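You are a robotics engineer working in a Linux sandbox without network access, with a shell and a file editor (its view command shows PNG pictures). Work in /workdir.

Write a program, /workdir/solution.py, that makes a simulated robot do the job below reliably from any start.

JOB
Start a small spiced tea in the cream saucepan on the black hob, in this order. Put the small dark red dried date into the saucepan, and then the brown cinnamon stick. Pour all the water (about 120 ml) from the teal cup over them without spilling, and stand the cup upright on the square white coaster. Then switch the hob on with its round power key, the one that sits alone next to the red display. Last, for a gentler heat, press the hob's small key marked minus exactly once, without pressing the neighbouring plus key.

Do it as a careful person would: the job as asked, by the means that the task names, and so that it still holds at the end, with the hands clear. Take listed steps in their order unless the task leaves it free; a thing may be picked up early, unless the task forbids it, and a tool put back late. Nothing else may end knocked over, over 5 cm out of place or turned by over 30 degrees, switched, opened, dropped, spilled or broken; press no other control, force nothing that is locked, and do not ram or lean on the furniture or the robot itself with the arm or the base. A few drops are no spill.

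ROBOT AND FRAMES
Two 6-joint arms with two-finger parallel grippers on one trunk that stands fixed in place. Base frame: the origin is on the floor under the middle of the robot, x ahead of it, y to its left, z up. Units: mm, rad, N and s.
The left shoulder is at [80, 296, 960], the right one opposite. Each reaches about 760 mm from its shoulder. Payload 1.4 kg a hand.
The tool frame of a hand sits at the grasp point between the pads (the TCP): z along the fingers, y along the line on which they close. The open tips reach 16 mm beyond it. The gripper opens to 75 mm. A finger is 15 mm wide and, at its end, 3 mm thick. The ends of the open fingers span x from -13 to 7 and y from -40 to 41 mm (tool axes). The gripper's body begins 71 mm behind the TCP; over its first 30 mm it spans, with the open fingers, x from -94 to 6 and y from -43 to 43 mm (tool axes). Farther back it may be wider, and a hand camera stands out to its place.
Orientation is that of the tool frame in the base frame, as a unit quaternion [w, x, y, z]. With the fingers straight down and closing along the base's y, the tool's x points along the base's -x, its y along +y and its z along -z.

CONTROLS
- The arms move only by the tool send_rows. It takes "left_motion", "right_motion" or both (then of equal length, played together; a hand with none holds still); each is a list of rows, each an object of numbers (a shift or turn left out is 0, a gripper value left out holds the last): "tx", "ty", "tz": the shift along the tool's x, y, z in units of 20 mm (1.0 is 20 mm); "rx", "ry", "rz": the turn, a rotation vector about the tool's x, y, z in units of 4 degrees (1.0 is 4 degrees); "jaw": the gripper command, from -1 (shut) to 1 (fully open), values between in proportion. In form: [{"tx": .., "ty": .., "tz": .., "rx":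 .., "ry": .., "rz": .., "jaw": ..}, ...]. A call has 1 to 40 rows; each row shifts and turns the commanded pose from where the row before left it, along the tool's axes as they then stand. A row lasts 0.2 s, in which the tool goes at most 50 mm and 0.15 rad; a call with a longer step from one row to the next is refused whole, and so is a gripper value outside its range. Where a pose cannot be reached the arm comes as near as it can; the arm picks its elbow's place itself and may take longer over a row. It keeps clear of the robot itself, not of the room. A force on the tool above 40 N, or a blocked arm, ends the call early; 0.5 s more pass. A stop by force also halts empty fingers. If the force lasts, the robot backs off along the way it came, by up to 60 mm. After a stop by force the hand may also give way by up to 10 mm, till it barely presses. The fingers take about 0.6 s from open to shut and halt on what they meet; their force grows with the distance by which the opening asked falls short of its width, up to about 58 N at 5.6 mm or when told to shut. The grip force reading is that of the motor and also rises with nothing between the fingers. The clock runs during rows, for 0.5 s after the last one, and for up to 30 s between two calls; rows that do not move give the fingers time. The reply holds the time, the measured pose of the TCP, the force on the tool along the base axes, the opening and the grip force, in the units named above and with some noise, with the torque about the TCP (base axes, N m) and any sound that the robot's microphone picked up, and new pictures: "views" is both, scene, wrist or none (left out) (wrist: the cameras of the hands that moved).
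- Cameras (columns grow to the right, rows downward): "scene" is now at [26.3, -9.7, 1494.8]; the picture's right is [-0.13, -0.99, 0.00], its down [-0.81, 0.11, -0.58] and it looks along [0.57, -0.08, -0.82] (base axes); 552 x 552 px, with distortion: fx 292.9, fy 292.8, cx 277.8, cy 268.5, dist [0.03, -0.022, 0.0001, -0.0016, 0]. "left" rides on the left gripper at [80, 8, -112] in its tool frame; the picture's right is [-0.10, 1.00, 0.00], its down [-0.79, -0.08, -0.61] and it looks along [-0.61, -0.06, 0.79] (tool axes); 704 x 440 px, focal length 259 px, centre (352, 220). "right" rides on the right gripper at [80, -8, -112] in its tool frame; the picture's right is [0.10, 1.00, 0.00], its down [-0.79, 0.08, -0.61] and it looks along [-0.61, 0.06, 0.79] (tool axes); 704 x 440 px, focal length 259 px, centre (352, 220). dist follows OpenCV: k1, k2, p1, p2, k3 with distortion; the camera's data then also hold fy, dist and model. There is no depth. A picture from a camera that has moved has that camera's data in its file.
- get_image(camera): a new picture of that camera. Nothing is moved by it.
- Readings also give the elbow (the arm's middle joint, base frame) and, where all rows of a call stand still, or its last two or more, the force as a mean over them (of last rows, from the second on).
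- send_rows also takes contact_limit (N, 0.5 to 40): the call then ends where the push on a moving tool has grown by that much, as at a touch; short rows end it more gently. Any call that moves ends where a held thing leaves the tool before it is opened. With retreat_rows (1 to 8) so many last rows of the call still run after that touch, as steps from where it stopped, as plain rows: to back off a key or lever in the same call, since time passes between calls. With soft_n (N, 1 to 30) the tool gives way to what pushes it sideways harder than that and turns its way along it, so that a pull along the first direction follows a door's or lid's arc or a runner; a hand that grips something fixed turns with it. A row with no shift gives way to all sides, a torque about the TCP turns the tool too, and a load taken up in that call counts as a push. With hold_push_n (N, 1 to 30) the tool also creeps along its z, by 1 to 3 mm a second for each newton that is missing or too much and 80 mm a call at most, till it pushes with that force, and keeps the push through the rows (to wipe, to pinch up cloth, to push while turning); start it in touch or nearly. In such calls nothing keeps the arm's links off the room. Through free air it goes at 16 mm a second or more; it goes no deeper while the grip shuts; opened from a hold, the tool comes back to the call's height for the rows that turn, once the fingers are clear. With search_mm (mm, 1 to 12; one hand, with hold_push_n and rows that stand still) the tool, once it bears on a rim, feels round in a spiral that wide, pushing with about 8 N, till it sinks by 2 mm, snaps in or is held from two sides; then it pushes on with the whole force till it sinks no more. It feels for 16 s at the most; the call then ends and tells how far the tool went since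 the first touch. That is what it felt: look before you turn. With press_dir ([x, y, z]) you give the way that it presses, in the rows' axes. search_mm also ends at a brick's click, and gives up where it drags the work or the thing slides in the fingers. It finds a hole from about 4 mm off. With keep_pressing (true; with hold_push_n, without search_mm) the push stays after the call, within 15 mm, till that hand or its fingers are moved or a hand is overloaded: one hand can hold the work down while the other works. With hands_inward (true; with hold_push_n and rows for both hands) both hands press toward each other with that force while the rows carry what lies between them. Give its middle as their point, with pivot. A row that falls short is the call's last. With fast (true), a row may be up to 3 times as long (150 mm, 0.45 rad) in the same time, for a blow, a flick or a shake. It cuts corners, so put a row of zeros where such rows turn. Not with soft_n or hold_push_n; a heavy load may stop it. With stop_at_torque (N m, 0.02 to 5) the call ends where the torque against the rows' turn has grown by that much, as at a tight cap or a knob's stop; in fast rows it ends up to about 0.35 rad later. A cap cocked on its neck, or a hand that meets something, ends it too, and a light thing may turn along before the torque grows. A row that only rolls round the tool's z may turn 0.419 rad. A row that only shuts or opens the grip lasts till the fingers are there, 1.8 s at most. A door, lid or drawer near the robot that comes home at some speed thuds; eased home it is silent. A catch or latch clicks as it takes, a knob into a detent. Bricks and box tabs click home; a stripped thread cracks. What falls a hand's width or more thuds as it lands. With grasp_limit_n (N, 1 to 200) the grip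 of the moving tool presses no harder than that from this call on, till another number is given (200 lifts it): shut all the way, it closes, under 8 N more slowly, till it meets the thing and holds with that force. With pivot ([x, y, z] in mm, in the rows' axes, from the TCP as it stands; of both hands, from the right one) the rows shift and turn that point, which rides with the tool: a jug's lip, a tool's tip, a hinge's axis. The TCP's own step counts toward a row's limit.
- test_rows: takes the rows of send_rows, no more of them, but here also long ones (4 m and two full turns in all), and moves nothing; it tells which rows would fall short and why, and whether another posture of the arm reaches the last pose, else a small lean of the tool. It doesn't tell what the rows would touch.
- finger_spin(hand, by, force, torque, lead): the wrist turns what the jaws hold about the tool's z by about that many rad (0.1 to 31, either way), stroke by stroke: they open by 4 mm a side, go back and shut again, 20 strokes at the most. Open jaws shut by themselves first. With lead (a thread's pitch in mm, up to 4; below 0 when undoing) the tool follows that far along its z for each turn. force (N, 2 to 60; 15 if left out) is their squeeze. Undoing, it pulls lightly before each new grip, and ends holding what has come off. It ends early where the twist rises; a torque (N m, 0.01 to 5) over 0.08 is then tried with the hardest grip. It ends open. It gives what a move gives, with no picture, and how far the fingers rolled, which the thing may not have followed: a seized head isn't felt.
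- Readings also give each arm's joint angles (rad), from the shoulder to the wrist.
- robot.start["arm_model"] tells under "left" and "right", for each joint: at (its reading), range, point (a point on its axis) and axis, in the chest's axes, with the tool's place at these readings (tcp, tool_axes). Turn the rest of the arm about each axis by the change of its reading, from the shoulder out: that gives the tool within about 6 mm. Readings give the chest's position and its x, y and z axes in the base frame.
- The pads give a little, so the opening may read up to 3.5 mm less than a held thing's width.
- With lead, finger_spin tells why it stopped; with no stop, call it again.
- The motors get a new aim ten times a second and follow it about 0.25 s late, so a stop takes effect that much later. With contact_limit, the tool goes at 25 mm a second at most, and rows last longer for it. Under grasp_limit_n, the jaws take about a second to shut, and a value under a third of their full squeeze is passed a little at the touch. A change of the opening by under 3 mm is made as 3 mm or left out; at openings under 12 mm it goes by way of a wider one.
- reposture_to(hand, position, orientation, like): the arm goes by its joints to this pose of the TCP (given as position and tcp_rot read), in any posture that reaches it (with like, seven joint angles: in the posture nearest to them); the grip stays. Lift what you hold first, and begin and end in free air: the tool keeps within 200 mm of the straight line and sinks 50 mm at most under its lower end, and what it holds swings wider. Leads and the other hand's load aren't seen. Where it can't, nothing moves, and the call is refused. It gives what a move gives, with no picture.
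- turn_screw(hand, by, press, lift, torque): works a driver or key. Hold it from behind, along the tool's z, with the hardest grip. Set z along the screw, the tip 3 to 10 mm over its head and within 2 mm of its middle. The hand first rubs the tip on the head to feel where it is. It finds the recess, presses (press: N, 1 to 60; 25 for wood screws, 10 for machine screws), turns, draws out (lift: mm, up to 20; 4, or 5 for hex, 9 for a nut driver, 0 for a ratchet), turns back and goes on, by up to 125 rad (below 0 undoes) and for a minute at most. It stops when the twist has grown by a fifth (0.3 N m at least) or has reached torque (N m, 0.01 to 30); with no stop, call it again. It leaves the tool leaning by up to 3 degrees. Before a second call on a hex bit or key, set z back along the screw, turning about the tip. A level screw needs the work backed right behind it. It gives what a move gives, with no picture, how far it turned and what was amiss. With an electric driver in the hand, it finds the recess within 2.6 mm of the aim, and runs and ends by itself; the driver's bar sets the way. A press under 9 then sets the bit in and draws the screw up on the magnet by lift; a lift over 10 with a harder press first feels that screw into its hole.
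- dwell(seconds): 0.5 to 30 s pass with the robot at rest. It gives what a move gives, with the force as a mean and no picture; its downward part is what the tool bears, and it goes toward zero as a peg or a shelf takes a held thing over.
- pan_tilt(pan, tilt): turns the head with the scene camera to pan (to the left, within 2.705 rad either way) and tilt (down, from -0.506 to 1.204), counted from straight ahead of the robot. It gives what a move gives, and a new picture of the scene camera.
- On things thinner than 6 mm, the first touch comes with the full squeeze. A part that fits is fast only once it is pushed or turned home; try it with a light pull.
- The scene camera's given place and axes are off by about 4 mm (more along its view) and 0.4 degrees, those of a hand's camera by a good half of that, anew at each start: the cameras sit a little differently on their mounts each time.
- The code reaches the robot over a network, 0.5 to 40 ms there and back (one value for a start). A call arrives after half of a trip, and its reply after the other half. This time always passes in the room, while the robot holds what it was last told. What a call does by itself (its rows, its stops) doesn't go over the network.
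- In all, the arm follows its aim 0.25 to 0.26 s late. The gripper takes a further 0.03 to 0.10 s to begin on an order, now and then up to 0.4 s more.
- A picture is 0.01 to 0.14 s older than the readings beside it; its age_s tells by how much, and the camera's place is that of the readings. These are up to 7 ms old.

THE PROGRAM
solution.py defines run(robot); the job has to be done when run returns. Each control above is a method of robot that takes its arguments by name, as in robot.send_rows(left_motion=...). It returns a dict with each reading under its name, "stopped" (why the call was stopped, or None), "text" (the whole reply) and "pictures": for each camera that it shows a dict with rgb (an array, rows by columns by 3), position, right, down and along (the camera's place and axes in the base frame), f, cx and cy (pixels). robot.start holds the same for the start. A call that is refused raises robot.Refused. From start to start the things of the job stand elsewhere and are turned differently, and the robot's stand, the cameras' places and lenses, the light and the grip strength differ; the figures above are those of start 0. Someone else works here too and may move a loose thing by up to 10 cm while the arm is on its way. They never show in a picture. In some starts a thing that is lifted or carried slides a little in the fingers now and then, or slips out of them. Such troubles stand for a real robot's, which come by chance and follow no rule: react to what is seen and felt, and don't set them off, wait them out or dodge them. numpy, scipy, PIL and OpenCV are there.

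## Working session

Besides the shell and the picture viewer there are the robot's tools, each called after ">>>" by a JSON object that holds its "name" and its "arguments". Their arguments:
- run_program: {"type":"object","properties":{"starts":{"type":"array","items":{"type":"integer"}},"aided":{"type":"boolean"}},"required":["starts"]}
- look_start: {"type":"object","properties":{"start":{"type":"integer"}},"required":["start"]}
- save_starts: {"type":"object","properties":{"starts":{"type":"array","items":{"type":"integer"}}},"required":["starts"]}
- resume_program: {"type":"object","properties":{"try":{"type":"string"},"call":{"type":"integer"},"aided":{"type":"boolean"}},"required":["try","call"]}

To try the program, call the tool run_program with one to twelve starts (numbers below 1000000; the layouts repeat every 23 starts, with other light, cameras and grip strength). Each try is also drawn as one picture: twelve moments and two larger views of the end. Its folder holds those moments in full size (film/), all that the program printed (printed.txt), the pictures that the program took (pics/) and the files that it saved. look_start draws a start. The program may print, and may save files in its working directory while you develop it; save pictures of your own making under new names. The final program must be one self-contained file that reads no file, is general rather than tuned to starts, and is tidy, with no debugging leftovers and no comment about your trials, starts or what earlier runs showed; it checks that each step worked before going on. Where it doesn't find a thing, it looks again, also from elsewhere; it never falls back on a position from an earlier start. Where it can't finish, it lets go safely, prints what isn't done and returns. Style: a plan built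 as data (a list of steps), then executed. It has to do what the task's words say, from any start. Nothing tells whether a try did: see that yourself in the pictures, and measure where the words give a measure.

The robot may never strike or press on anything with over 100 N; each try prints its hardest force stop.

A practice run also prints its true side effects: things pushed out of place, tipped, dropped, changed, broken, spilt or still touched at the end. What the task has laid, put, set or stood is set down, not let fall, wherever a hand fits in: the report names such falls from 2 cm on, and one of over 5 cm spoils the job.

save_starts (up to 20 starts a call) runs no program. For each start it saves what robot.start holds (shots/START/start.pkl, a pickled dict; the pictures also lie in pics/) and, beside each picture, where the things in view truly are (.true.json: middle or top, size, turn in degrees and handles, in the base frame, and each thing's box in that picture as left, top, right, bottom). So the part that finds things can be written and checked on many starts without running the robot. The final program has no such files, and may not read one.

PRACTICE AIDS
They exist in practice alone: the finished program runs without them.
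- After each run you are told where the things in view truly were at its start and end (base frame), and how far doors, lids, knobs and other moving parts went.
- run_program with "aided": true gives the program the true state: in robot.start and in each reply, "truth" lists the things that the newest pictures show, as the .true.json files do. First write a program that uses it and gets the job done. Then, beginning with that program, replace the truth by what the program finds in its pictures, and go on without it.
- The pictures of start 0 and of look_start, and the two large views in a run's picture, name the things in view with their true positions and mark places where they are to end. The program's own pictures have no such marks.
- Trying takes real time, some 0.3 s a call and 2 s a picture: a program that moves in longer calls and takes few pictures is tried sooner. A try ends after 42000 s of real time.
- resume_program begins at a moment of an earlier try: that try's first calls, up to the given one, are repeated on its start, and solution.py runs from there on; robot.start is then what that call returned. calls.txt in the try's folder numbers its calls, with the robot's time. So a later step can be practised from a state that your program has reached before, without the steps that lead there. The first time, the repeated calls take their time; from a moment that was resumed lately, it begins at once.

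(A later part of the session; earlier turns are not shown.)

```bash
cd /workdir && ls runs | tail -20 && cat runs/026_start63/log.txt | head -150
```

```text
021_start50
022_start50
023_start50
024_start42
024_start43
024_start44
024_start45
024_start46
024_start47
024_start49
024_start51
024_start52
024_start53
025_start54
025_start55
025_start56
025_start58
026_start59
026_start60
026_start63
    1.8 l go<withdraw<unfold_blind 6  [ 401  299 1028] w75.0 g0 F [2 0 0] 
      at [ 399  299 1027] off [ 0.7 -0.  -1.5] 0.1deg gap 120/261 q [ 0.    0.03  1.63  1.04  1.56 -0.  ]
    5.3 l go<unfold_blind<survey 15  [ 150  539 1111] w75.0 g0 F [ 1 -2 -2] 
      at [ 151  541 1113] off [-1.   0.2  1.2] 0.3deg gap 26/349 q [-1.21 -0.35  1.65  1.2   1.57 -0.01]
    7.0 r go<withdraw<unfold_blind 6  [ 401 -297 1032] w75.0 g0 F [ 3 -1  1] 
      at [ 399 -298 1030] off [0.5 0.1 1.3] 0.4deg gap 119/264 q [ 0.    0.02  1.63  1.04  1.56 -0.  ]
   10.6 r go<unfold_blind<survey 15  [ 150 -543 1112] w75.0 g0 F [2 1 0] 
      at [ 151 -544 1113] off [-1.1 -3.2  1.1] 0.9deg gap 28/349 q [-1.21 -0.35  1.65  1.18  1.57 -0.01]
LOOK01 s survey<carry_out<run z+1.3 dat -1,-0/-7 sti -2,-2/1 cup -2,-0 coa -1,-1/1 pan -4,1 hob -0,-0/0  
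LOOK02 s survey<carry_out<run z+1.6 dat 0,-1/-7 sti -1,-2/1 cup -1,-1 coa 1,-1/0 pan -3,0 hob 0,-1/0  
    search look_at<calibrate<use cost 14.5 [-0.83  0.25  1.5   1.38  0.65  0.6 ] 0.4s
   17.1 r go<travel<_travel 13  [ 373 -422 1076] w75.0 g0 F [-2  3 -2] 
      at [ 371 -424 1075] off [-0.5  1.5 -1.7] 0.5deg gap 148/286 q [-0.83  0.25  1.51  1.37  0.65  0.61]
LOOK03 r look<look_at<calibrate z+2.6 dat 0,1/-3 sti? -0,-1/1 cup -1,-1 coa? 1,-1/0 pan -3,0 hob 1,1/0 shift [5.9 3.2 0.7] 
    search look_at<calibrate<use cost 19.5 [ 0.45 -0.    1.66  1.25  2.39 -0.6 ] 0.4s
   24.0 r go<travel<_travel 25  [ 372 -305 1089] w75.0 g0 F [3 1 2] 
      at [ 374 -310 1086] off [ 1.4 -0.7 -0.8] 0.4deg gap 101/301 q [ 0.44  0.    1.66  1.25  2.38 -0.6 ]
LOOK04 r look<look_at<calibrate z+1.0 dat -1,1/-2 sti -1,-1/1 cup -1,-0 coa? 0,-0/0 pan -5,1 hob -1,1/-0 shift [-4.6 -1.1  1.7] 
   26.1 r grip<pick<put_in_pan 2 {'grasp_limit_n': 200} [ 372 -305 1090] w44.0 g0 F [1 0 0] 
    search plan_pinch<close_in<_ci cost 12.2 [0.   0.61 0.07 0.   2.77 0.  ] 0.7s
   29.8 r go<travel<_travel 12  [ 348 -249  852] w44.0 g0 F [2 3 0] 
      at [ 349 -251  848] off [-0.7 -1.4  0.4] 0.1deg gap 19/91 q [ 0.31 -0.08  2.51  0.21  1.9   0.41]
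LOOK05 r look<sees<close_in z+1.0 dat -1,1/-2 sti? -1,-1/1 cup -1,-0 coa? 1,-0/0 pan? -4,1 hob? -1,1/-0 shift [-0.4 -0.5 -0.5] 
   32.2 r go<creep<close_in 5  [ 348 -247  790] w44.0 g0 F [1 0 2] 
      at [ 351 -249  788] off [ 0.7 -0.   0.7] 0.2deg gap 14/31 q [ 0.32  0.14  2.61 -0.12  1.9   0.41]
LOOK06 r look<sees<close_in z+0.4 dat -0,1/-1 sti? -1,-0/1 cup -1,-0 coa? 1,0/0 pan? -4,0 hob? -0,1/-0 shift [-1.1 -0.9 -0.7] 
   34.2 r go<creep<pick 3  [ 347 -247  771] w44.0 g0 F [0 0 2] 
      at [ 350 -250  768] off [-0.5 -0.2  0.2] 0.2deg gap 9/11 q [ 0.32  0.23  2.64 -0.24  1.9   0.4 ]
   35.4 r go<creep<pick 3  [ 348 -246  760] w44.0 g0 F [0 0 4] 
      at [ 350 -250  757] off [-0.1 -0.2  0.2] 0.1deg gap 8/0 q [ 0.32  0.29  2.65 -0.3   1.9   0.4 ]
   38.1 r grip<grasp<pick 2 {'grasp_limit_n': 14.0} [ 348 -245  760] w18.8 g9 F [0 0 4] 
   39.8 r go<back_off<pick 6  [ 348 -249  851] w18.8 g10 F [ 0  0 -3] 
      at [ 347 -251  846] off [-1.8  0.5 -2.4] 0.5deg gap 18/88 q [ 0.32 -0.07  2.51  0.21  1.9   0.41]
LOOK07 r look<pick<put_in_pan z+0.2 sti? -1,-0/1 cup -1,-0 coa? 1,0/0 pan? -4,0 hob? -1,1/-0 shift [1.2 0.3 1.2]  date slip [ 1  0  0  0 -1  0]
    search plan_lowering<close_in<_ci cost 8.6 [2.000e-02 1.100e-01 1.722e+01 0.000e+00 8.000e-02 1.000e-02 1.100e-01] 2.6s
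    search route<travel<_travel cost 4.2 [0.   0.05 1.87 0.44 1.58 0.36] 2.0s
   48.0 r go<travel<_travel 11  [ 456 -399  946] w18.8 g9 F [-2  1 -1] 
      at [ 455 -396  943] off [-0.7 -1.4 -1.4] 0.5deg gap 81/184 q [-0.24  0.29  1.64  0.81  1.59  0.1 ]
LOOK08 r look<sees<close_in z-1.0 sti? 0,-0/1 cup? 0,0 coa? 2,0/0 pan -2,0 hob? 1,0/-0 shift [-1.  -0.  -0.9]  date slip [ 1  0 -1  0 -6  0]
    search plan_lowering<close_in<_ci cost 9.5 [-0.27  1.25 18.99 -0.34  0.06  0.03  0.5 ] 2.5s
   53.6 r go<travel<_travel 8  [ 454 -393  900] w18.8 g9 F [2 1 2] 
      at [ 456 -391  899] off [0.1 0.5 0.7] 0.2deg gap 59/142 q [-0.28  0.4   1.65  0.84  1.63  0.8 ]
LOOK09 r look<sees<close_in z-1.5 sti? 1,-1/1 cup? 1,-0 coa? 2,0/0 pan -2,0 hob? 1,0/0 shift [-2.6  0.8 -1.7]  date slip [ 2  0  0  0 -4  0]
   56.3 r go<creep<put_in_pan 6  [ 444 -393  842] w18.8 g10 F [1 1 1] 
      at [ 444 -389  840] off [ 0.4 -2.1  1. ] 0.3deg gap 27/81 q [-0.28  0.56  1.65  0.84  1.63  0.79]
   57.7 r go<creep<put_in_pan 4  [ 438 -388  820] w18.8 g9 F [-2  0  4] 
      at [ 438 -386  818] off [ 2.  -1.3  2.2] 0.7deg gap 7/59 q [-0.28  0.62  1.65  0.83  1.63  0.8 ]
   58.8 r grip<release<put_in_pan 2 {'grasp_limit_n': 200} [ 437 -388  818] w34.7 g0 F [-1 -1  2] 
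   60.5 r go<back_off<release 6  [ 453 -389  899] w34.7 g0 F [ 4 -1  0] 
      at [ 452 -388  896] off [-0.8  2.2 -1.4] 0.4deg gap 56/139 q [-0.27  0.4   1.66  0.84  1.63  0.8 ]
    search look_at<look_again<_la cost 2.8 [-0.41  0.24  1.57  1.21  1.48  0.7 ] 0.4s
   62.2 r go<travel<_travel 4  [ 386 -396  977] w34.7 g0 F [-1  0 -2] 
      at [ 385 -392  974] off [-1.2  2.2 -1.3] 0.3deg gap 94/216 q [-0.4   0.23  1.58  1.2   1.48  0.7 ]
LOOK10 r look<look_at<look_again z-1.5 dat 1,2/5 sti? 0,-1/1 cup? 1,-0 coa? 2,0/0 pan -2,-0 hob 1,0/-0 shift [-0.4  0.3  0.3] 
   64.1 r grip<pick<put_in_pan 2 {'grasp_limit_n': 200} [ 386 -396  977] w34.7 g0 F [ 0  1 -2] 
    search plan_pinch<close_in<_ci cost 3.2 [ 0.   -0.44  0.   -0.5  -0.02  0.06] 0.7s
    search route<travel<_travel cost 5.3 [0.12 0.25 1.61 1.23 1.32 0.98] 1.7s
   71.3 r go<travel<_travel 21  [ 236 -110  851] w34.7 g0 F [-1  0  0] 
      at [ 238 -114  850] off [1.4 0.9 1.3] 0.4deg gap 43/92 q [0.75 0.63 1.68 1.28 1.49 0.17]
LOOK11 r look<sees<close_in z-2.1 dat? 2,1/5 sti 1,0/0 cup 2,-0 coa 2,1/-0 pan? -1,-0 hob? 2,-0/-0 shift [ 1.3 -0.1 -2.1] 
   73.8 r go<creep<close_in 5  [ 236 -106  804] w34.7 g0 F [-2 -2  7] 
   74.7 r go<creep<close_in 2  [ 233 -108  792] w34.7 g0 F [-3 -2  6] 
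      at [ 237 -114  790] off [1.7 1.7 1.3] 1.9deg gap 23/32 q [0.75 0.73 1.77 1.06 1.48 0.18]
LOOK12 r look<sees<close_in z-2.6 dat? 2,1/5 sti 1,1/0 cup 2,-1 coa 2,1/-0 pan? -1,-0 hob? 2,-0/-0 shift [-0.1  0.2 -0.3] 
   76.6 r go<creep<pick 3  [ 234 -107  790] w34.7 g0 F [-1  0  0] stopped in row 2 (right hand): the arm was blocked; the commanded pose is now the measured one
LOOK13 s take_stock<carry_out<run z-2.5 dat? 2,1/5 sti 1,0/1 cup? 2,-1 coa 2,1/-0 pan -1,-1 hob 2,-1/-0  
   79.0 r go<back_off<look_at 5  [ 231 -117  840] w34.7 g0 F [-1  0 -2] 
      at [ 233 -121  837] off [ -5.8  -5.9 -11.1] 0.6deg gap 36/79 q [0.74 0.63 1.73 1.23 1.48 0.17]
    search look_at<calibrate<use cost 20.5 [-0.93 -0.04  1.68  1.35  0.85  0.6 ] 0.4s
    search route<travel<_travel cost 7.8 [ 0.42  0.4   1.59  1.26  1.01 -0.33] 1.8s
   86.9 r go<travel<_travel 26  [ 308 -434 1070] w34.7 g0 F [ 2 -3  1] 
      at [ 310 -430 1065] off [-6.2 -3.5 -9.7] 0.6deg gap 79/300 q [-0.96 -0.03  1.71  1.35  0.85  0.57]
LOOK14 r look<look_at<calibrate z-2.3 dat 3,1/4 sti? 1,0/1 cup? 2,-1 coa? 2,1/-0 pan -1,-1 hob 2,-0/-0 shift [-0.7  1.   0.7] 
    search look_at<calibrate<use cost 18.2 [ 0.2  -0.13  1.88  1.36  2.24 -0.6 ] 0.4s
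    search route<travel<_travel cost 5.7 [-0.56 -0.04  1.76  1.1   1.29  0.24] 1.8s
   95.4 r go<travel<_travel 24  [ 290 -382 1042] w34.7 g0 F [ 1 -1  0] 
      at [ 288 -385 1038] off [-1.  -2.  -2.9] 0.4deg gap 56/272 q [ 0.19 -0.13  1.9   1.35  2.24 -0.6 ]
LOOK15 r look<look_at<calibrate z-2.4 dat 3,1/4 sti 2,1/1 cup? 2,-1 coa 2,1/0 pan -1,-1 hob 2,-1/-0 shift [ 0.6 -0.5  0.6] 
   97.3 r grip<pick<put_in_pan 2 {'grasp_limit_n': 200} [ 290 -382 1042] w34.7 g0 F [2 0 1] 
    search plan_pinch<close_in<_ci cost 3.2 [ 0.   -0.42 -0.    0.07  0.06  0.22] 0.7s
  100.8 r go<travel<_travel 11  [ 239 -106  848] w34.7 g0 F [-2 -3  1] 
      at [ 242 -110  847] off [-1.5  0.4  0.1] 0.3deg gap 47/89 q [0.75 0.64 1.67 1.26 1.48 0.16]
LOOK16 r look<sees<close_in z-2.4 dat? 3,1/4 sti 2,0/1 cup 2,-1 coa 2,1/0 pan? -1,-1 hob? 2,-1/-0 shift [ 0.8 -1.  -1.3] 
  103.2 r go<creep<close_in 5  [ 234 -108  793] w34.7 g0 F [ 0 -1  3] 
  104.2 r go<creep<close_in 2  [ 235 -108  793] w34.7 g0 F [0 0 3] 
      at [ 240 -113  790] off [1.4 1.3 1.9] 0.8deg gap 23/32 q [0.75 0.73 1.76 1.06 1.48 0.17]
LOOK17 r look<sees<close_in z-2.5 dat? 3,1/4 sti 2,0/1 cup 2,-1 coa 2,1/0 pan? -1,-1 hob? 2,-1/-0 shift [ 0.1 -0.4 -0.3] 
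  106.2 r go<creep<pick 3  [ 235 -106  775] w34.7 g0 F [-2 -2  5] 
  107.2 r go<creep<pick 2  [ 230 -111  771] w34.7 g0 F [1 1 3] 
  108.1 r go<creep<pick 2  [ 230 -112  769] w34.7 g0 F [-3 -2  1] 
      at [ 235 -117  766] off [-2.  -2.1 -3.3] 0.4deg gap 11/9 q [0.75 0.78 1.8  0.98 1.48 0.17]
  109.0 r go<creep<pick 2  [ 229 -111  759] w34.7 g0 F [-2 -1  1] 
      at [ 235 -116  756] off [-0.9 -0.7 -2.2] 0.3deg gap 11/-1 q [0.75 0.81 1.8  0.96 1.48 0.18]
  111.5 r grip<grasp<pick 2 {'grasp_limit_n': 14.0} [ 230 -110  758] w11.2 g20 F [-2 -2  2] 
  113.5 r go<back_off<pick 7  [ 237 -110  844] w11.2 g20 F [ 0 -1 -4] 
      at [ 240 -114  841] off [-3.  -2.5 -4.9] 0.6deg gap 35/83 q [0.75 0.64 1.69 1.24 1.48 0.15]
LOOK18 r look<pick<put_in_pan z-2.4 dat? 3,1/4 cup 2,-1 coa 2,1/0 pan? -1,-1 hob? 2,-1/-0 shift [-0.4 -0.7 -0.3]  stick slip [ 0  0  0  0 -1  0]
    search plan_lowering<close_in<_ci cost 12.4 [-28.31 -19.57  22.67   0.38   0.     0.25  -0.5 ] 2.5s
    search route<travel<_travel cost 4.7 [ 0.3   0.23  1.72  1.35  1.73 -0.32] 1.9s
  122.0 r go<travel<_travel 13  [ 431 -419  938] w11.2 g20 F [3 0 2] 
      at [ 431 -418  933] off [-0.6 -4.3 -3.8] 0.4deg gap 56/164 q [-0.12  0.21  1.84  0.71  1.82 -0.77]
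LOOK19 r look<sees<close_in z-2.4 dat 3,1/1 cup 2,-1 coa? 2,1/0 pan -1,-1 hob? 2,-1/-0 shift [0.5 0.3 0.8]  stick slip [ 0  0  1  0 -1  0]
    search plan_lowering<close_in<_ci cost 12.3 [-9.37 34.2  22.38 -0.6   0.   -0.28  0.5 ] 2.4s
  129.6 r go<travel<_travel 18  [ 443 -367  898] w11.2 g20 F [-1  1  1] 
      at [ 446 -365  895] off [-0.9 -2.  -2.2] 0.3deg gap 35/128 q [-0.36  0.27  1.92  0.61  1.33  0.99]
LOOK20 r look<sees<close_in z-2.3 dat 2,0/2 cup? 2,-1 coa? 2,0/0 pan -1,-1 hob? 2,-1/-0 shift [-0.5  0.1  0.4]  stick slip [ 1  0  2  0 -1  0]
  132.1 r go<creep<put_in_pan 5  [ 430 -356  843] w11.2 g20 F [-5  2  0] 
  133.0 r go<creep<put_in_pan 2  [ 432 -359  845] w11.2 g20 F [-4  3  0] 
      at [ 435 -358  843] off [0.4 0.3 0.7] 0.1deg gap 20/77 q [-0.35  0.43  1.91  0.63  1.33  1.  ]
  134.3 r go<creep<put_in_pan 4  [ 422 -357  821] w11.2 g19 F [-3  1  0] 
      at [ 425 -355  819] off [-1.4  0.4 -1. ] 0.5deg gap 2/54 q [-0.36  0.5   1.91  0.63  1.33  0.99]
  135.5 r grip<release<put_in_pan 2 {'grasp_limit_n': 200} [ 422 -357  821] w26.0 g0 F [-2  1  1] 
  137.2 r go<back_off<release 6  [ 444 -370  897] w26.0 g0 F [2 0 0] 
      at [ 445 -367  893] off [ 0.4 -2.1 -1.6] 0.3deg gap 56/135 q [-0.36  0.28  1.92  0.61  1.34  0.99]
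    search look_at<look_again<_la cost 3.7 [-0.65  0.05  2.01  1.14  1.1   1.68] 0.3s
  140.2 r go<travel<_travel 11  [ 347 -379  960] w26.0 g0 F [ 3 -2  1] 
      at [ 350 -377  957] off [ 0.4 -1.6  0.2] 0.4deg gap 74/198 q [-0.66  0.06  2.    1.15  1.1   1.67]
LOOK21 r look<look_at<look_again z-2.0 dat 1,1/2 sti 2,-1/-1 cup 2,-1 coa 2,0/-0 pan -0,-1 hob? 2,-1/-0 shift [-0.3  0.2 -0.1] 
  142.3 r grip<take_cup<pour 2 {'grasp_limit_n': 200} [ 346 -378  960] w74.5 g0 F [ 1  0 -1] 
    search plan<close_in<_ci cost 0.0 [-0.62  2.43  0.84 54.99] 0.9s
    search route<travel<_travel cost 8.7 [ 0.8   0.11  2.04  0.65  2.06 -0.66] 1.7s
  153.5 r go<travel<_travel 40  [ 338 -124  891] w74.5 g0 F [0 0 2] 
  155.0 r go<travel<_travel 5  [ 322 -114  871] w74.5 g0 F [1 0 2] 
      at [ 326 -121  867] off [ 0.9 -0.4 -0.4] 0.7deg gap 30/106 q [ 1.07  0.39  2.13  0.75  2.27 -1.41]
LOOK22 r look<sees<close_in z-2.3 dat? 2,1/2 sti? 3,-1/-1 cup 3,-0 coa? 3,0/0 pan? -0,-1 hob 2,-1/0 shift [ 1.  -0.2  0.4] 
  157.2 r go<creep<close_in 4  [ 344 -130  840] w74.5 g0 F [-1  1  2] 
      at [ 349 -136  837] off [ 1.1  0.3 -0.4] 0.1deg gap 11/76 q [ 0.99  0.45  2.2   0.54  2.28 -1.52]
LOOK23 r look<sees<close_in z-2.3 dat? 2,1/2 sti? 3,-1/-1 cup 3,-1 coa? 3,0/0 pan? -0,-1 hob 3,-1/-0 shift [-0.  -0.5 -0.2] 
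  159.2 r go<creep<close_in 3  [ 356 -139  822] w74.5 g0 F [0 1 1] 
      at [ 361 -147  819] off [-0.1 -0.8  0.3] 0.2deg gap 5/58 q [ 0.94  0.49  2.24  0.41  2.28 -1.59]
LOOK24 r look<sees<close_in z-2.3 dat? 2,1/2 sti? 3,-1/-1 cup 3,-1 coa? 3,0/0 pan? -0,-1 hob 3,-1/-0 shift [-0.  -0.2  0.1] 
  161.6 r go<creep<take_cup 5  [ 375 -153  796] w74.5 g0 F [0 2 0] 
      at [ 380 -160  793] off [-0.4 -0.9 -0.1] 0.2deg gap 4/31 q [ 0.86  0.58  2.26  0.24  2.28 -1.69]
  163.3 r grip<grasp<take_cup 2 {'grasp_limit_n': 200.0} [ 375 -153  796] w63.6 g53 F [0 0 3] 
  164.8 r go<withdraw<take_cup 5  [ 377 -154  846] w63.6 g53 F [ 0  1 -4] 
      at [ 381 -160  842] off [ 0.2  0.1 -0.3] 0.3deg gap 56/50 q [ 0.86  0.41  2.23  0.43  2.29 -1.69]
      cup true [379.0, -159.0, 840.0] tilt 0 est [ 381. -160.  838.] tilt 0
LOOK25 r look<take_cup<pour z-2.2 dat? 2,1/2 sti? 3,-1/-1 coa? 3,0/0 pan -0,-1 hob 3,-0/-0 shift [ 0.3 -0.6  0.3]  cup slip [0 0 0 0 0 0]
FAULT belief pan [-30.  -3.   0.]
    chain plan_pour<close_in<_ci cost 17.0 [[11.7, 93.5, 90.2, -2.2, 1.1], [-22.8, -26.4, 29.0, 4.0, 0.5], [12.9, 15.0, 22.1, 4.0, 0.0]] 3.1s
  172.0 r go<travel<_travel 13  [ 450 -255  933] w63.6 g53 F [ 0  1 -3] 
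      at [ 451 -260  928] off [-1.9 -0.1 -0.5] 0.5deg gap 45/130 q [ 0.42  0.15  2.11  0.47  2.07 -1.57]
      cup true [451.0, -255.0, 925.0] tilt 28 est [ 452. -255.  924.] tilt 28
LOOK26 r look<sees<close_in z-2.2 dat 2,1/4 sti 3,-3/-1 coa? 2,0/0 pan? -30,-4 hob? 3,-1/-0 shift [ 0.4  1.1 -0.1]  cup slip [-1  0  0  0  0  0]
      cup true [451.0, -255.0, 925.0] tilt 28 est [ 452. -255.  924.] tilt 28
LOOK27 s sees<close_in<_ci z-2.2 dat? 2,1/4 sti? 3,-3/-1 coa 3,0/0 pan? -30,-4 hob 3,-0/-0   cup slip [-1  0  0  0  0  0]
    search look_at<look_again<_la cost 15.8 [ 0.19  0.14  1.7   0.93  1.99 -1.56] 0.4s
  176.6 r go<travel<_travel 9  [ 465 -332 1024] w63.6 g53 F [ 0  1 -4] 
      at [ 464 -334 1019] off [-1.   0.3 -1.1] 0.5deg gap 94/221 q [ 0.19  0.15  1.69  0.93  1.99 -1.56]
      cup true [465.0, -330.0, 1016.0] tilt 29 est [ 465. -330. 1015.] tilt 29
```

```bash
cd /workdir && cat dev/src/70_job*
```

```text
# ---------------------------------------------------------------- the job

class Job:
    """The skills that the plan's steps are made of. Each can be begun again after it has raised Again."""
    SQUEEZE = {"date": 14.0, "stick": 14.0, "cup": 200.0}
    OPENINGS = {"date": 44.0, "stick": 34.0}
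    POURING = np.arange(28, 109, 4) * DEG   # the cup's tilts
    SAFE_TILT = 42 * DEG                    # up to which its water stays in
    HIGHEST_GRIP = 78.0                     # over its foot, for pouring
    KEY_FORCES = (3.0, 8.0, 15.0, 25.0)

    def __init__(self, robot):
        self.robot, self.world = robot, World(robot)
        self.hands = [Hand(self.world, arm) for arm in self.world.arms]
        self.pressed = set()

    def use(self, *points):
        """The hand that is best placed for these points, made ready; the other one rests."""
        hand = min(self.hands, key=lambda h: (not h.arm.held, sum(norm((p - h.kin.base)[:2]) ** 8 for p in points)))
        for other in self.hands:
            if other is not hand:
                other.rest()
        if not hand.calibrated:
            hand.calibrate(points[0])
        return hand

    def holding(self, name):
        return next((hand for hand in self.hands if hand.arm is self.world.holder(name)), None)

    def clear_hands(self):
        for hand in self.hands:
            hand.back_off()
            if not hand.arm.held:
                hand.rest()

    def take_stock(self):
        """After trouble: look at everything again, and trust no empty hand that was at work."""
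        for hand in self.hands:
            if hand.calibrated and not hand.resting and not hand.arm.held:
                hand.doubt()
        self.world.look()

    def give_up(self):
        """Set down whatever is held where it was taken from, and leave the hands clear."""
        for hand in self.hands:
            if hand.arm.held:
                self.put_back(hand)
        self.clear_hands()

    # ------------------------------------------------------------ finding

    def turn_head(self, point):
        head = np.array(self.robot.start["pictures"]["scene"]["position"])
        self.robot.pan_tilt(pan=float(np.arctan2(point[1], point[0])),
                            tilt=float(np.clip(np.arctan2(head[2] - point[2], norm(point[:2])), 0.5, 1.2)))

    def survey(self):
        for hand in self.hands:
            if not hand.resting:
                hand.unfold_blind()
        self.world.look()
        self.find(*THINGS)
        self.turn_head(self.world.middle())
        self.world.look()

    def find(self, *names):
        """Look for those of the things whose places are not known, with the head and then with a hand."""
        world = self.world

        def missing():
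            return [name for name in names if name not in world.heights]

        if not missing():
            return
        self.clear_hands()
        for bearing in (0.0, -0.5, 0.5):
            if missing():
                self.turn_head(turn(2, bearing) @ (500, 0, world.level))
                world.look()
        middle = world.middle()
        self.turn_head(middle)
        pan = [world.pose("pan")[0] + 20 * Z] if "pan" in world.heights else []
        for target in [*pan, middle, *(middle + circle(150, 0, 6))]:
            if missing():
                self.use(target).look_at(target, 380, floor=Hand.TALLEST)
        if missing():
            raise Failed("these could not be found: " + ", ".join(missing()))

    def sees(self, hand, name):
        """Whether the hand's camera, or else the head's, shows the thing."""
        hand.look()
        if name not in self.world.seen:
            self.world.look()
        return name in self.world.seen

    def look_again(self, hand, name):
        """Get a good view of the whole of a thing, and search for it if it is not about in its place."""
        world, shape = self.world, KINDS[name].shape
        top = shape[shape[:, 2] > shape[:, 2].max() - 0.1]
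        world.est.loosen(name, (20, 20, 5 * DEG))
        hand.look_at(world.placed(name, top[::max(len(top) // 4, 1)]), 300)
        if name not in world.seen:
            world.forget(name)
            self.find(name)

    def close_in(self, hand, name, plan, stages, may_hide=False):
        """Come up to a thing by stages, looking at each one; plan anew when it has been moved or the load has slid.

        `plan()` gives a function from a stage to joint angles, which follows the newest estimate; that is returned.
        Unless the hand `may_hide` the thing, it steps back for a better view when the thing does not show.
        """
        world = self.world
        for _ in range(4):
            posture, load = plan(), hand.arm.held
            for number, stage in enumerate(stages):
                before = world.pose(name)
                if number:
                    hand.creep([posture(stage)], 0.5, within=3)
                else:
                    hand.travel(posture(stage))
                if not self.sees(hand, name) and not may_hide:
                    self.look_again(hand, name)
                    may_hide = not world.has_moved(name, *before)
                    break
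                if world.has_moved(name, *before) or hand.arm.held is not load:
                    break
            else:
                return posture
        raise Again(f"the {name} does not stay in its place")

    # ------------------------------------------------------------ taking and leaving

    def grasp(self, hand, name):
        """Shut the fingers on a thing and check that they have it."""
        arm, opening = hand.arm, hand.arm.opening
        arm.grip(0, self.SQUEEZE[name])
        if not -5 < arm.opening - WIDTHS[name] < 10:
            arm.grip(opening)
            raise Again(f"the fingers missed the {name}")
        self.world.take_up(arm, name)

    def release(self, hand):
        name = hand.arm.held.name
        self.world.let_go(hand.arm)
        hand.arm.grip(WIDTHS[name] + 14)
        if name == "cup":
            hand.withdraw(-95 * hand.pose[1][:, 2], 0.4)
        hand.back_off()

    def set_down(self, hand, posture):
        """Lower what a hand holds till it bears, and let go. `posture` gives the joint angles for a height."""
        hand.creep([posture(14)], 0.4, within=3)
        hand.arm.weight = 0.0
        hand.creep([posture(-4)], 0.2, free=False)
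        self.release(hand)

    def put_back(self, hand):
        """Set down what a hand holds where it was taken from."""
        (foot, axes), (origin, frame) = hand.arm.held.taken_from, self.world.in_hand(hand.arm)
        tool = axes @ frame.T

        def posture(height):
            return hand.joints(foot + height * Z - tool @ origin, tool)

        hand.travel(posture(45))
        self.set_down(hand, posture)

    # ------------------------------------------------------------ date and cinnamon

    def plan_pinch(self, hand, name):
        """A function from the distance still to go to joint angles that bring the fingertips down round a thing."""
        world, long = self.world, name == "stick"
        on_hob = world.heights[name] == HOB_HEIGHT
        space = hand.space(opening=self.OPENINGS[name], without=(name, "hob") if on_hob else (name,))
        if on_hob:
            space.obstacles += [post(world.placed("hob", key - 2 * Z), KEY_RADIUS, KEY_RADIUS, 2)
                                for key in KEYS.values()]

        def pose(x, distance):
            heading, lean, side, along, across, slant = np.moveaxis(x[..., None], -2, 0)
            origin, frame = world.pose(name)
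            tool = pointing(np.arctan2(frame[1, 0], frame[0, 0]) + heading[..., 0], lean[..., 0], side[..., 0])
            position = origin + along * frame[:, 0] + across * tool[..., 1] - tool @ TIP
            lowest = (np.vstack(fingers(WIDTHS[name])) @ tool[..., 2, :, None]).min(axis=(-2, -1))
            position[..., 2] = origin[2] + 1 - lowest
            position[..., :2] += (4 * tool[..., 2])[..., :2]
            return position + distance * ((1 - slant) * Z - slant * tool[..., 2]), tool

        def cost(x):
            heading, lean, side, along, across, slant = x.T
            room = np.max([space.pose_cost(*pose(x, distance), 14, -10) for distance in (0, 25, 55)], axis=0)
            return (0.5 * (room + space.pose_cost(*pose(x, 90), 20)) + abs(np.sin(heading)) * (60 if long else 20)
                    + 4 * abs(lean - 0.3) + 25 * abs(side) + 0.3 * abs(along) + abs(across) + slant)

        far = 24 if long else 0
        choice = usable(search(cost, (-1.6, -0.9, -0.45, -far, -7, 0), (4.7, 0.9, 0.45, far, 7, 1), 30))
        return lambda distance: hand.joints(*pose(choice, distance))

    def pick(self, name):
        hand = self.use(self.world.pose(name)[0], self.world.pose("pan")[0])
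        hand.back_off()
        hand.arm.grip(self.OPENINGS[name])
        posture = self.close_in(hand, name, lambda: self.plan_pinch(hand, name), (90, 30))
        hand.creep([posture(11)], 0.4, within=2)
        hand.creep([posture(0)], 0.3, free=False)
        self.grasp(hand, name)
        hand.back_off()
        hand.look()
        return hand

    def plan_lowering(self, hand, name):
        """From height to joint angles that take the held thing to the pan's floor, the rim between hand and camera."""
        world = self.world
        origin, frame = world.in_hand(hand.arm)
        centre = origin + frame @ KINDS[name].shape.mean(axis=0)
        space = hand.space(opening=WIDTHS[name] + 14, load=(name, origin, frame, 6.0))
        away = world.pose("pan")[0] - hand.kin.base

        def pose(x):
            tool = pointing(np.arctan2(away[1], away[0]) + x[..., 3], x[..., 4], x[..., 5], x[..., 6])
            return world.pose("pan")[0] + x[..., :3] - tool @ centre, tool

        def cost(x):
            q, far = hand.kin.joints(*pose(x))
            return (sum(space.cost(raised(q, angle), far, 9) for angle in (0, 0.04, 0.09))
                    + 0.5 * x[:, 2] + 2 * excess(norm(x[:, :2]), 65) + 0.03 * norm(x[:, :2]))

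        choice = usable(search(cost, (-70, -70, 12, -0.6, 0, -0.4, -0.5), (70, 70, 48, 0.6, 1.3, 0.4, 0.5), 50, 260))
        return lambda height: raised(hand.joints(*pose(choice)), height / norm(away[:2]))

    def in_pan(self, name):
        return self.world.heights.get(name) == HOB_HEIGHT + PAN_FLOOR

    def put_in_pan(self, name):
        self.find("pan", name)
        if self.in_pan(name) and not self.holding(name):
            return
        hand = self.holding(name) or self.pick(name)
        for height in (130, 85):
            posture = self.close_in(hand, "pan", lambda: self.plan_lowering(hand, name), (height,))
        hand.creep([posture(25)], 0.4, within=3)
        hand.creep([posture(0)], 0.3, free=False)
        self.release(hand)
        self.look_again(hand, name)
        if not self.in_pan(name):
            raise Again(f"the {name} is not in the pan")
```

```bash
cd /workdir && sed -n 150,330p runs/026_start63/log.txt; ls runs/026_start63; cat runs/026_start63/printed.txt | tail -20
```

```text
      cup true [465.0, -330.0, 1016.0] tilt 29 est [ 465. -330. 1015.] tilt 29
LOOK28 r look<look_at<look_again z-2.1 dat 2,1/3 sti? 3,-3/-1 coa? 3,0/0 pan? -30,-4 hob 2,-0/-0 shift [-0.2  0.1 -0.3]  cup slip [-1 -1  0  0 -1  0]
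      cup true [465.0, -330.0, 1016.0] tilt 29 est [ 465. -330. 1015.] tilt 29
LOOK29 s find<look_again<_la z-2.1 dat 1,0/2 sti 4,-3/-0 coa 2,0/-0 pan:NONE hob 2,-0/-0   cup slip [-1 -1 -1  0 -1  0]
      cup true [465.0, -330.0, 1016.0] tilt 29 est [ 465. -331. 1017.] tilt 29
LOOK30 s find<look_again<_la z-1.0 dat 1,-0/3 sti 5,-4/1 coa 2,-0/-0 pan:NONE hob 1,-1/-0   cup slip [-1 -1 -1  0 -1  0]
      cup true [466.0, -330.0, 1017.0] tilt 29 est [ 464. -332. 1017.] tilt 29
LOOK31 s find<look_again<_la z-0.5 dat 0,-1/2 sti? 4,-4/1 coa 1,-1/0 pan:NONE hob 1,-2/-0   cup slip [-1 -1 -1  0 -1  0]
    search look_at<find<look_again cost 5.3 [ 0.38  0.37  1.3   1.12  2.22 -1.36] 0.3s
  188.5 r go<travel<_travel 6  [ 505 -267 1072] w63.6 g53 F [-8 -4 -6] 
      at [ 502 -273 1070] off [-0.   1.3 -0.4] 0.6deg gap 61/270 q [ 0.38  0.38  1.29  1.13  2.21 -1.35]
      cup true [507.0, -268.0, 1065.0] tilt 29 est [ 506. -269. 1068.] tilt 30
LOOK32 r look<look_at<find z+0.5 dat 0,-1/7 sti 2,-4/-1 coa 1,-1/0 pan 2,-4 hob 1,-1/0 shift [1.3 0.9 1.8]  cup slip [-1  0  0  0 -1  0]
    chain plan_pour<close_in<_ci cost 15.9 [[4.0, 23.9, 119.8, -2.2, 0.6], [-22.1, -26.5, 30.2, 4.0, 0.3], [12.8, 15.0, 21.4, 4.0, -0.0]] 3.1s
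  194.7 r go<travel<_travel 7  [ 479 -328 1010] w63.6 g53 F [0 0 0] 
      at [ 477 -330 1012] off [-0.1 -0.7  2.5] 0.3deg gap 70/210 q [ 0.19  0.41  1.34  1.23  1.97 -1.31]
      cup true [479.0, -326.0, 1004.0] tilt 27 est [ 479. -327. 1006.] tilt 28
LOOK33 r look<sees<close_in z+0.2 dat 1,-0/7 sti? 2,-4/-1 coa 1,-1/0 pan 2,-4 hob 2,-2/0 shift [-0.1  0.  -0.9]  cup slip [-1  0  0  0  0  0]
  204.4 r go<creep<pour 40  [ 457 -382  899] w63.6 g52 F [ 2  0 -1] 
  209.5 r go<creep<pour 23  [ 478 -357  938] w63.3 g52 F [-1  0  0] 
      at [ 479 -355  936] off [3.4 0.  4.1] 1.0deg gap 23/148 q [-0.44  0.3   1.94  0.41  0.51 -0.99]
  222.3 r go<back_off<pour 39  [ 481 -326 1011] w63.3 g51 F [-3 -1 -3] 
      at [ 479 -330 1011] off [1.6 0.3 0.2] 0.1deg gap 69/210 q [ 0.19  0.42  1.33  1.23  1.97 -1.31]
      cup true [481.0, -326.0, 1005.0] tilt 27 est [ 481. -327. 1007.] tilt 28
LOOK34 r look<sees<pour z+0.1 dat 1,-0/7 sti? 2,-4/-1 coa 1,-1/-0 pan 2,-4 hob 2,-2/0 shift [ 0.2 -0.3  0.1]  cup slip [-1  0  0  0  0  0]
FAULT belief coaster [43. 78.  0.]
    search look_at<look_again<_la cost 24.4 [0.46 0.6  1.72 1.37 0.91 1.53] 0.4s
    search route<travel<_travel cost 5.8 [ 0.41  0.26  1.82  1.46  1.99 -0.71] 2.0s
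  234.3 r go<travel<_travel 40  [ 248 -120  905] w63.3 g51 F [-2 -2  0] 
  237.6 r go<travel<_travel 14  [270 -45 902] w63.3 g51 F [ 1 -1  1] 
      at [272 -49 903] off [3.9 0.8 1.6] 0.5deg gap 54/101 q [0.46 0.61 1.71 1.38 0.91 1.53]
      cup true [272.0, -51.0, 896.0] tilt 30 est [271. -52. 898.] tilt 30
LOOK35 r look<look_at<look_again z+0.1 dat? 1,-0/7 sti? 2,-4/-1 coa? 44,77/-0 pan? 2,-4 hob? 2,-2/0 shift [ 0. -0.  0.]  cup slip [-1  0 -1  0  0  0]
      cup true [272.0, -51.0, 896.0] tilt 30 est [271. -52. 899.] tilt 29
LOOK36 s find<look_again<_la z+0.3 dat? 1,-1/7 sti? 2,-4/-1 coa 1,-1/-0 pan? 2,-4 hob? 2,-2/0   cup slip [-1  0 -1  0  1  0]
    search plan_standing<close_in<_ci cost 11.5 [3.07] 0.2s
  245.8 r go<travel<_travel 14  [225  -4 860] w63.3 g51 F [-2 -1  1] 
      at [229  -9 859] off [-0.8  0.6  0.1] 0.3deg gap 24/64 q [0.66 0.68 1.73 1.1  0.91 1.02]
      cup true [230.0, -9.0, 852.0] tilt 0 est [230. -10. 854.] tilt 0
LOOK37 r look<sees<close_in z+0.3 dat? 1,-1/7 sti? 2,-4/-1 coa? 1,-1/-0 pan? 2,-4 hob? 2,-2/0 shift [ 0. -0.  0.]  cup slip [-1  0 -1  0  0  1]
      cup true [230.0, -9.0, 852.0] tilt 0 est [230. -11. 854.] tilt 0
LOOK38 s sees<close_in<_ci z-0.4 dat? 1,-1/7 sti? 2,-4/-1 coa? 1,-1/-0 pan 2,-4 hob 2,-2/-0   cup slip [-1  0 -1  0  0  1]
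  249.3 r go<creep<set_down 5  [225  -5 814] w63.3 g52 F [0 0 1] 
      at [229 -10 813] off [-0.4  0.2  0.2] 0.4deg gap 25/18 q [0.66 0.79 1.76 0.96 0.9  1.01]
  250.6 r go<creep<set_down 4  [225  -5 801] w63.3 g52 F [-3 -1  5] 
      at [229 -10 800] off [-0.8  0.3  5.8] 0.6deg gap 21/6 q [0.66 0.83 1.76 0.93 0.89 1.01]
  252.2 r grip<release<set_down 2 {'grasp_limit_n': 200} [224  -5 802] w75.0 g0 F [ 0 -1  0] 
  254.7 r go<withdraw<release 10  [282 -38 866] w75.0 g0 F [-2 -1 -1] 
      at [284 -42 866] off [-0.7 -1.1 -4.6] 0.8deg gap 25/101 q [0.51 0.81 1.5  1.32 0.95 0.85]
LOOK39 r look<sees<stand_cup z-0.2 dat? 1,-1/7 sti? 2,-4/-1 cup -1,-1 coa 1,-1/0 pan? 2,-4 hob? 2,-2/-0 shift [ 0.4 -0.1 -0.2] 
LOOK40 r look<sees<stand_cup z-0.3 dat? 1,-1/7 sti? 2,-4/-1 cup -1,-1 coa 1,-1/0 pan? 2,-4 hob? 2,-2/-0 shift [ 0.2 -0.1  0.1] 
  257.9 r grip<press<carry_out 2 {'grasp_limit_n': 200} [283 -39 868] w0.0 g37 F [1 0 0] 
    search plan_press<press<carry_out cost 0.9 [-0.57  0.3 ] 0.2s
    search route<travel<_travel cost 7.0 [-0.39  0.16  1.82  0.86  1.38  0.08] 1.8s
  264.2 r go<travel<_travel 19  [ 252 -546  892] w0.0 g37 F [ 2 -4  1] 
      at [ 256 -541  887] off [-2.  -1.5  1.5] 0.6deg gap 68/131 q [-0.89  0.09  2.09  0.69  1.5  -0.31]
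  265.1 r go<press<carry_out 2  [ 256 -544  892] w0.0 g37 F [-1  0  2] 
      at [ 259 -541  886] off [ 0.5 -1.1  0.9] 0.8deg gap 66/130 q [-0.89  0.09  2.09  0.68  1.5  -0.3 ]
LOOK41 r look<press<carry_out z-0.2 dat? 1,-1/7 sti? 2,-4/-1 cup? -1,-1 coa? 1,-1/0 pan 2,-4 hob 2,-2/0 shift [-0.1  0.5 -0.3] 
  267.2 r go<press<carry_out 3  [ 255 -544  860] w0.0 g37 F [ 0 -1  2] 
      at [ 259 -539  855] off [-0.   0.5  0.1] 0.3deg gap 42/99 q [-0.89  0.14  2.17  0.56  1.5  -0.31]
LOOK42 r look<press<carry_out z-0.2 dat? 1,-1/7 sti? 2,-4/-1 cup? -1,-1 coa? 1,-1/0 pan 2,-4 hob 2,-2/0 shift [-0.1  0.3 -0.3] 
  269.0 r go<press<carry_out 2  [ 254 -545  846] w0.0 g37 F [1 0 2] 
      at [ 258 -540  840] off [-0.7  0.2  0.1] 0.3deg gap 33/85 q [-0.89  0.17  2.2   0.5   1.5  -0.31]
LOOK43 r look<press<carry_out z-0.3 dat? 1,-1/7 sti? 2,-4/-1 cup? -1,-1 coa? 1,-1/0 pan 2,-4 hob 2,-2/0 shift [-0.1  0.1 -0.2] 
  270.9 r go<press<carry_out 3  [ 253 -545  829] w0.0 g37 F [1 0 2] 
      at [ 258 -539  823] off [-0.8  0.3 -0.3] 0.3deg gap 17/67 q [-0.89  0.21  2.23  0.43  1.5  -0.31]
  273.7 r tap<press<carry_out 11  [ 253 -543  845] w0.0 g37 F [-1  0 -2]  heard: click
LOOK44 r look<press<carry_out z-0.3 dat? 1,-1/7 sti? 2,-4/-1 cup? -1,-1 coa? 1,-1/0 pan 2,-4 hob 2,-2/0 shift [ 0.  -0.3  0.1] 
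  276.1 r go<back_off<press 5  [ 255 -542  890] w0.0 g37 F [-1 -1 -2] 
      at [ 258 -538  884] off [-0.9  1.9 -0.9] 0.5deg gap 65/128 q [-0.88  0.09  2.1   0.69  1.51 -0.3 ]
  277.0 r grip<press<carry_out 2 {'grasp_limit_n': 200} [ 255 -542  890] w0.0 g37 F [ 0 -1 -3] 
    search plan_press<press<carry_out cost 3.3 [-1.26  0.3 ] 0.2s
  279.5 r go<travel<_travel 9  [ 261 -336  889] w0.0 g37 F [1 0 1] 
      at [ 262 -338  885] off [ 1.2  0.3 -0.2] 0.4deg gap 67/129 q [-0.14 -0.26  2.4   0.89  1.85  1.1 ]
  280.4 r go<press<carry_out 2  [ 261 -337  890] w0.0 g37 F [3 0 2] 
      at [ 261 -338  886] off [ 1.  -0.1  0.6] 0.2deg gap 67/130 q [-0.14 -0.27  2.4   0.89  1.85  1.1 ]
LOOK45 r look<press<carry_out z-0.1 dat? 1,-0/7 sti? 2,-4/-1 cup? -1,-1 coa? 1,-1/0 pan 2,-4 hob 2,-2/0 shift [0.2 0.1 0.2] 
  282.5 r go<press<carry_out 3  [ 260 -338  859] w0.0 g37 F [0 0 2] 
      at [ 261 -338  855] off [ 1. -0. -0.] 0.3deg gap 43/99 q [-0.14 -0.22  2.5   0.74  1.85  1.1 ]
LOOK46 r look<press<carry_out z-0.1 dat? 1,-0/7 sti? 2,-4/-1 cup? -1,-1 coa? 1,-1/0 pan 2,-4 hob 2,-2/0 shift [0. 0. 0.] 
  284.2 r go<press<carry_out 2  [ 259 -337  843] w0.0 g37 F [0 0 2] 
      at [ 260 -338  840] off [-0.2  0.2 -0.7] 0.3deg gap 33/84 q [-0.14 -0.18  2.54  0.67  1.85  1.1 ]
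LOOK47 r look<press<carry_out z-0.0 dat? 1,-0/7 sti? 2,-4/-1 cup? -1,-1 coa? 1,-1/0 pan 2,-4 hob 2,-2/0 shift [-0.  -0.1  0.2] 
  286.2 r go<press<carry_out 3  [ 258 -338  827] w0.0 g37 F [1 0 2] 
      at [ 260 -338  824] off [-0.  -0.1  0.1] 0.3deg gap 18/68 q [-0.14 -0.14  2.58  0.58  1.85  1.1 ]
  289.0 r tap<press<carry_out 11  [ 256 -338  843] w0.0 g37 F [-1  0 -2]  heard: click
LOOK48 r look<press<carry_out z-0.0 dat? 1,-0/7 sti? 2,-4/-1 cup? -1,-1 coa? 1,-1/0 pan 2,-4 hob 2,-2/0 shift [-0.  -0.1  0.2] 
  291.4 r go<back_off<clear_hands 5  [ 257 -337  888] w0.0 g37 F [ 0  0 -1] 
      at [ 258 -338  884] off [-2.8 -0.1 -1.6] 0.8deg gap 65/128 q [-0.14 -0.26  2.41  0.9   1.85  1.09]
    search route<travel<_travel cost 5.1 [-0.89 -0.28  1.88  1.01  1.56  0.54] 1.8s
  296.3 r go<travel<_travel 13  [ 150 -546 1117] w0.0 g37 F [-1  1 -5] 
      at [ 152 -543 1108] off [-3.6  1.7 -0.4] 0.7deg gap 22/353 q [-1.2  -0.36  1.66  1.2   1.58 -0.  ]
calls.txt
film
film.png
log.txt
looks.pkl
pics
printed.txt
solution.py
start.pkl
v01.jpg
v02.jpg
v03.jpg
v04.jpg
v05.jpg
v06.jpg
v07.jpg
v08.jpg
v09.jpg
v10.jpg
v11.jpg
v12.jpg
v13.jpg
v14.jpg
v15.jpg
v16.jpg
v17.jpg
v18.jpg
v19.jpg
v20.jpg
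v21.jpg
v22.jpg
v23.jpg
v24.jpg
v25.jpg
v26.jpg
v27.jpg
v28.jpg
v29.jpg
v30.jpg
v31.jpg
v32.jpg
v33.jpg
v34.jpg
v35.jpg
v36.jpg
v37.jpg
v38.jpg
v39.jpg
v40.jpg
v41.jpg
v42.jpg
v43.jpg
v44.jpg
v45.jpg
v46.jpg
v47.jpg
v48.jpg
Trying again to put the cinnamon stick into the saucepan: the right arm was stopped: stopped in row 2 (right hand): the arm was blocked; the commanded pose is now the measured one.
The tea is started.
cpu 53 s, looks 48
```

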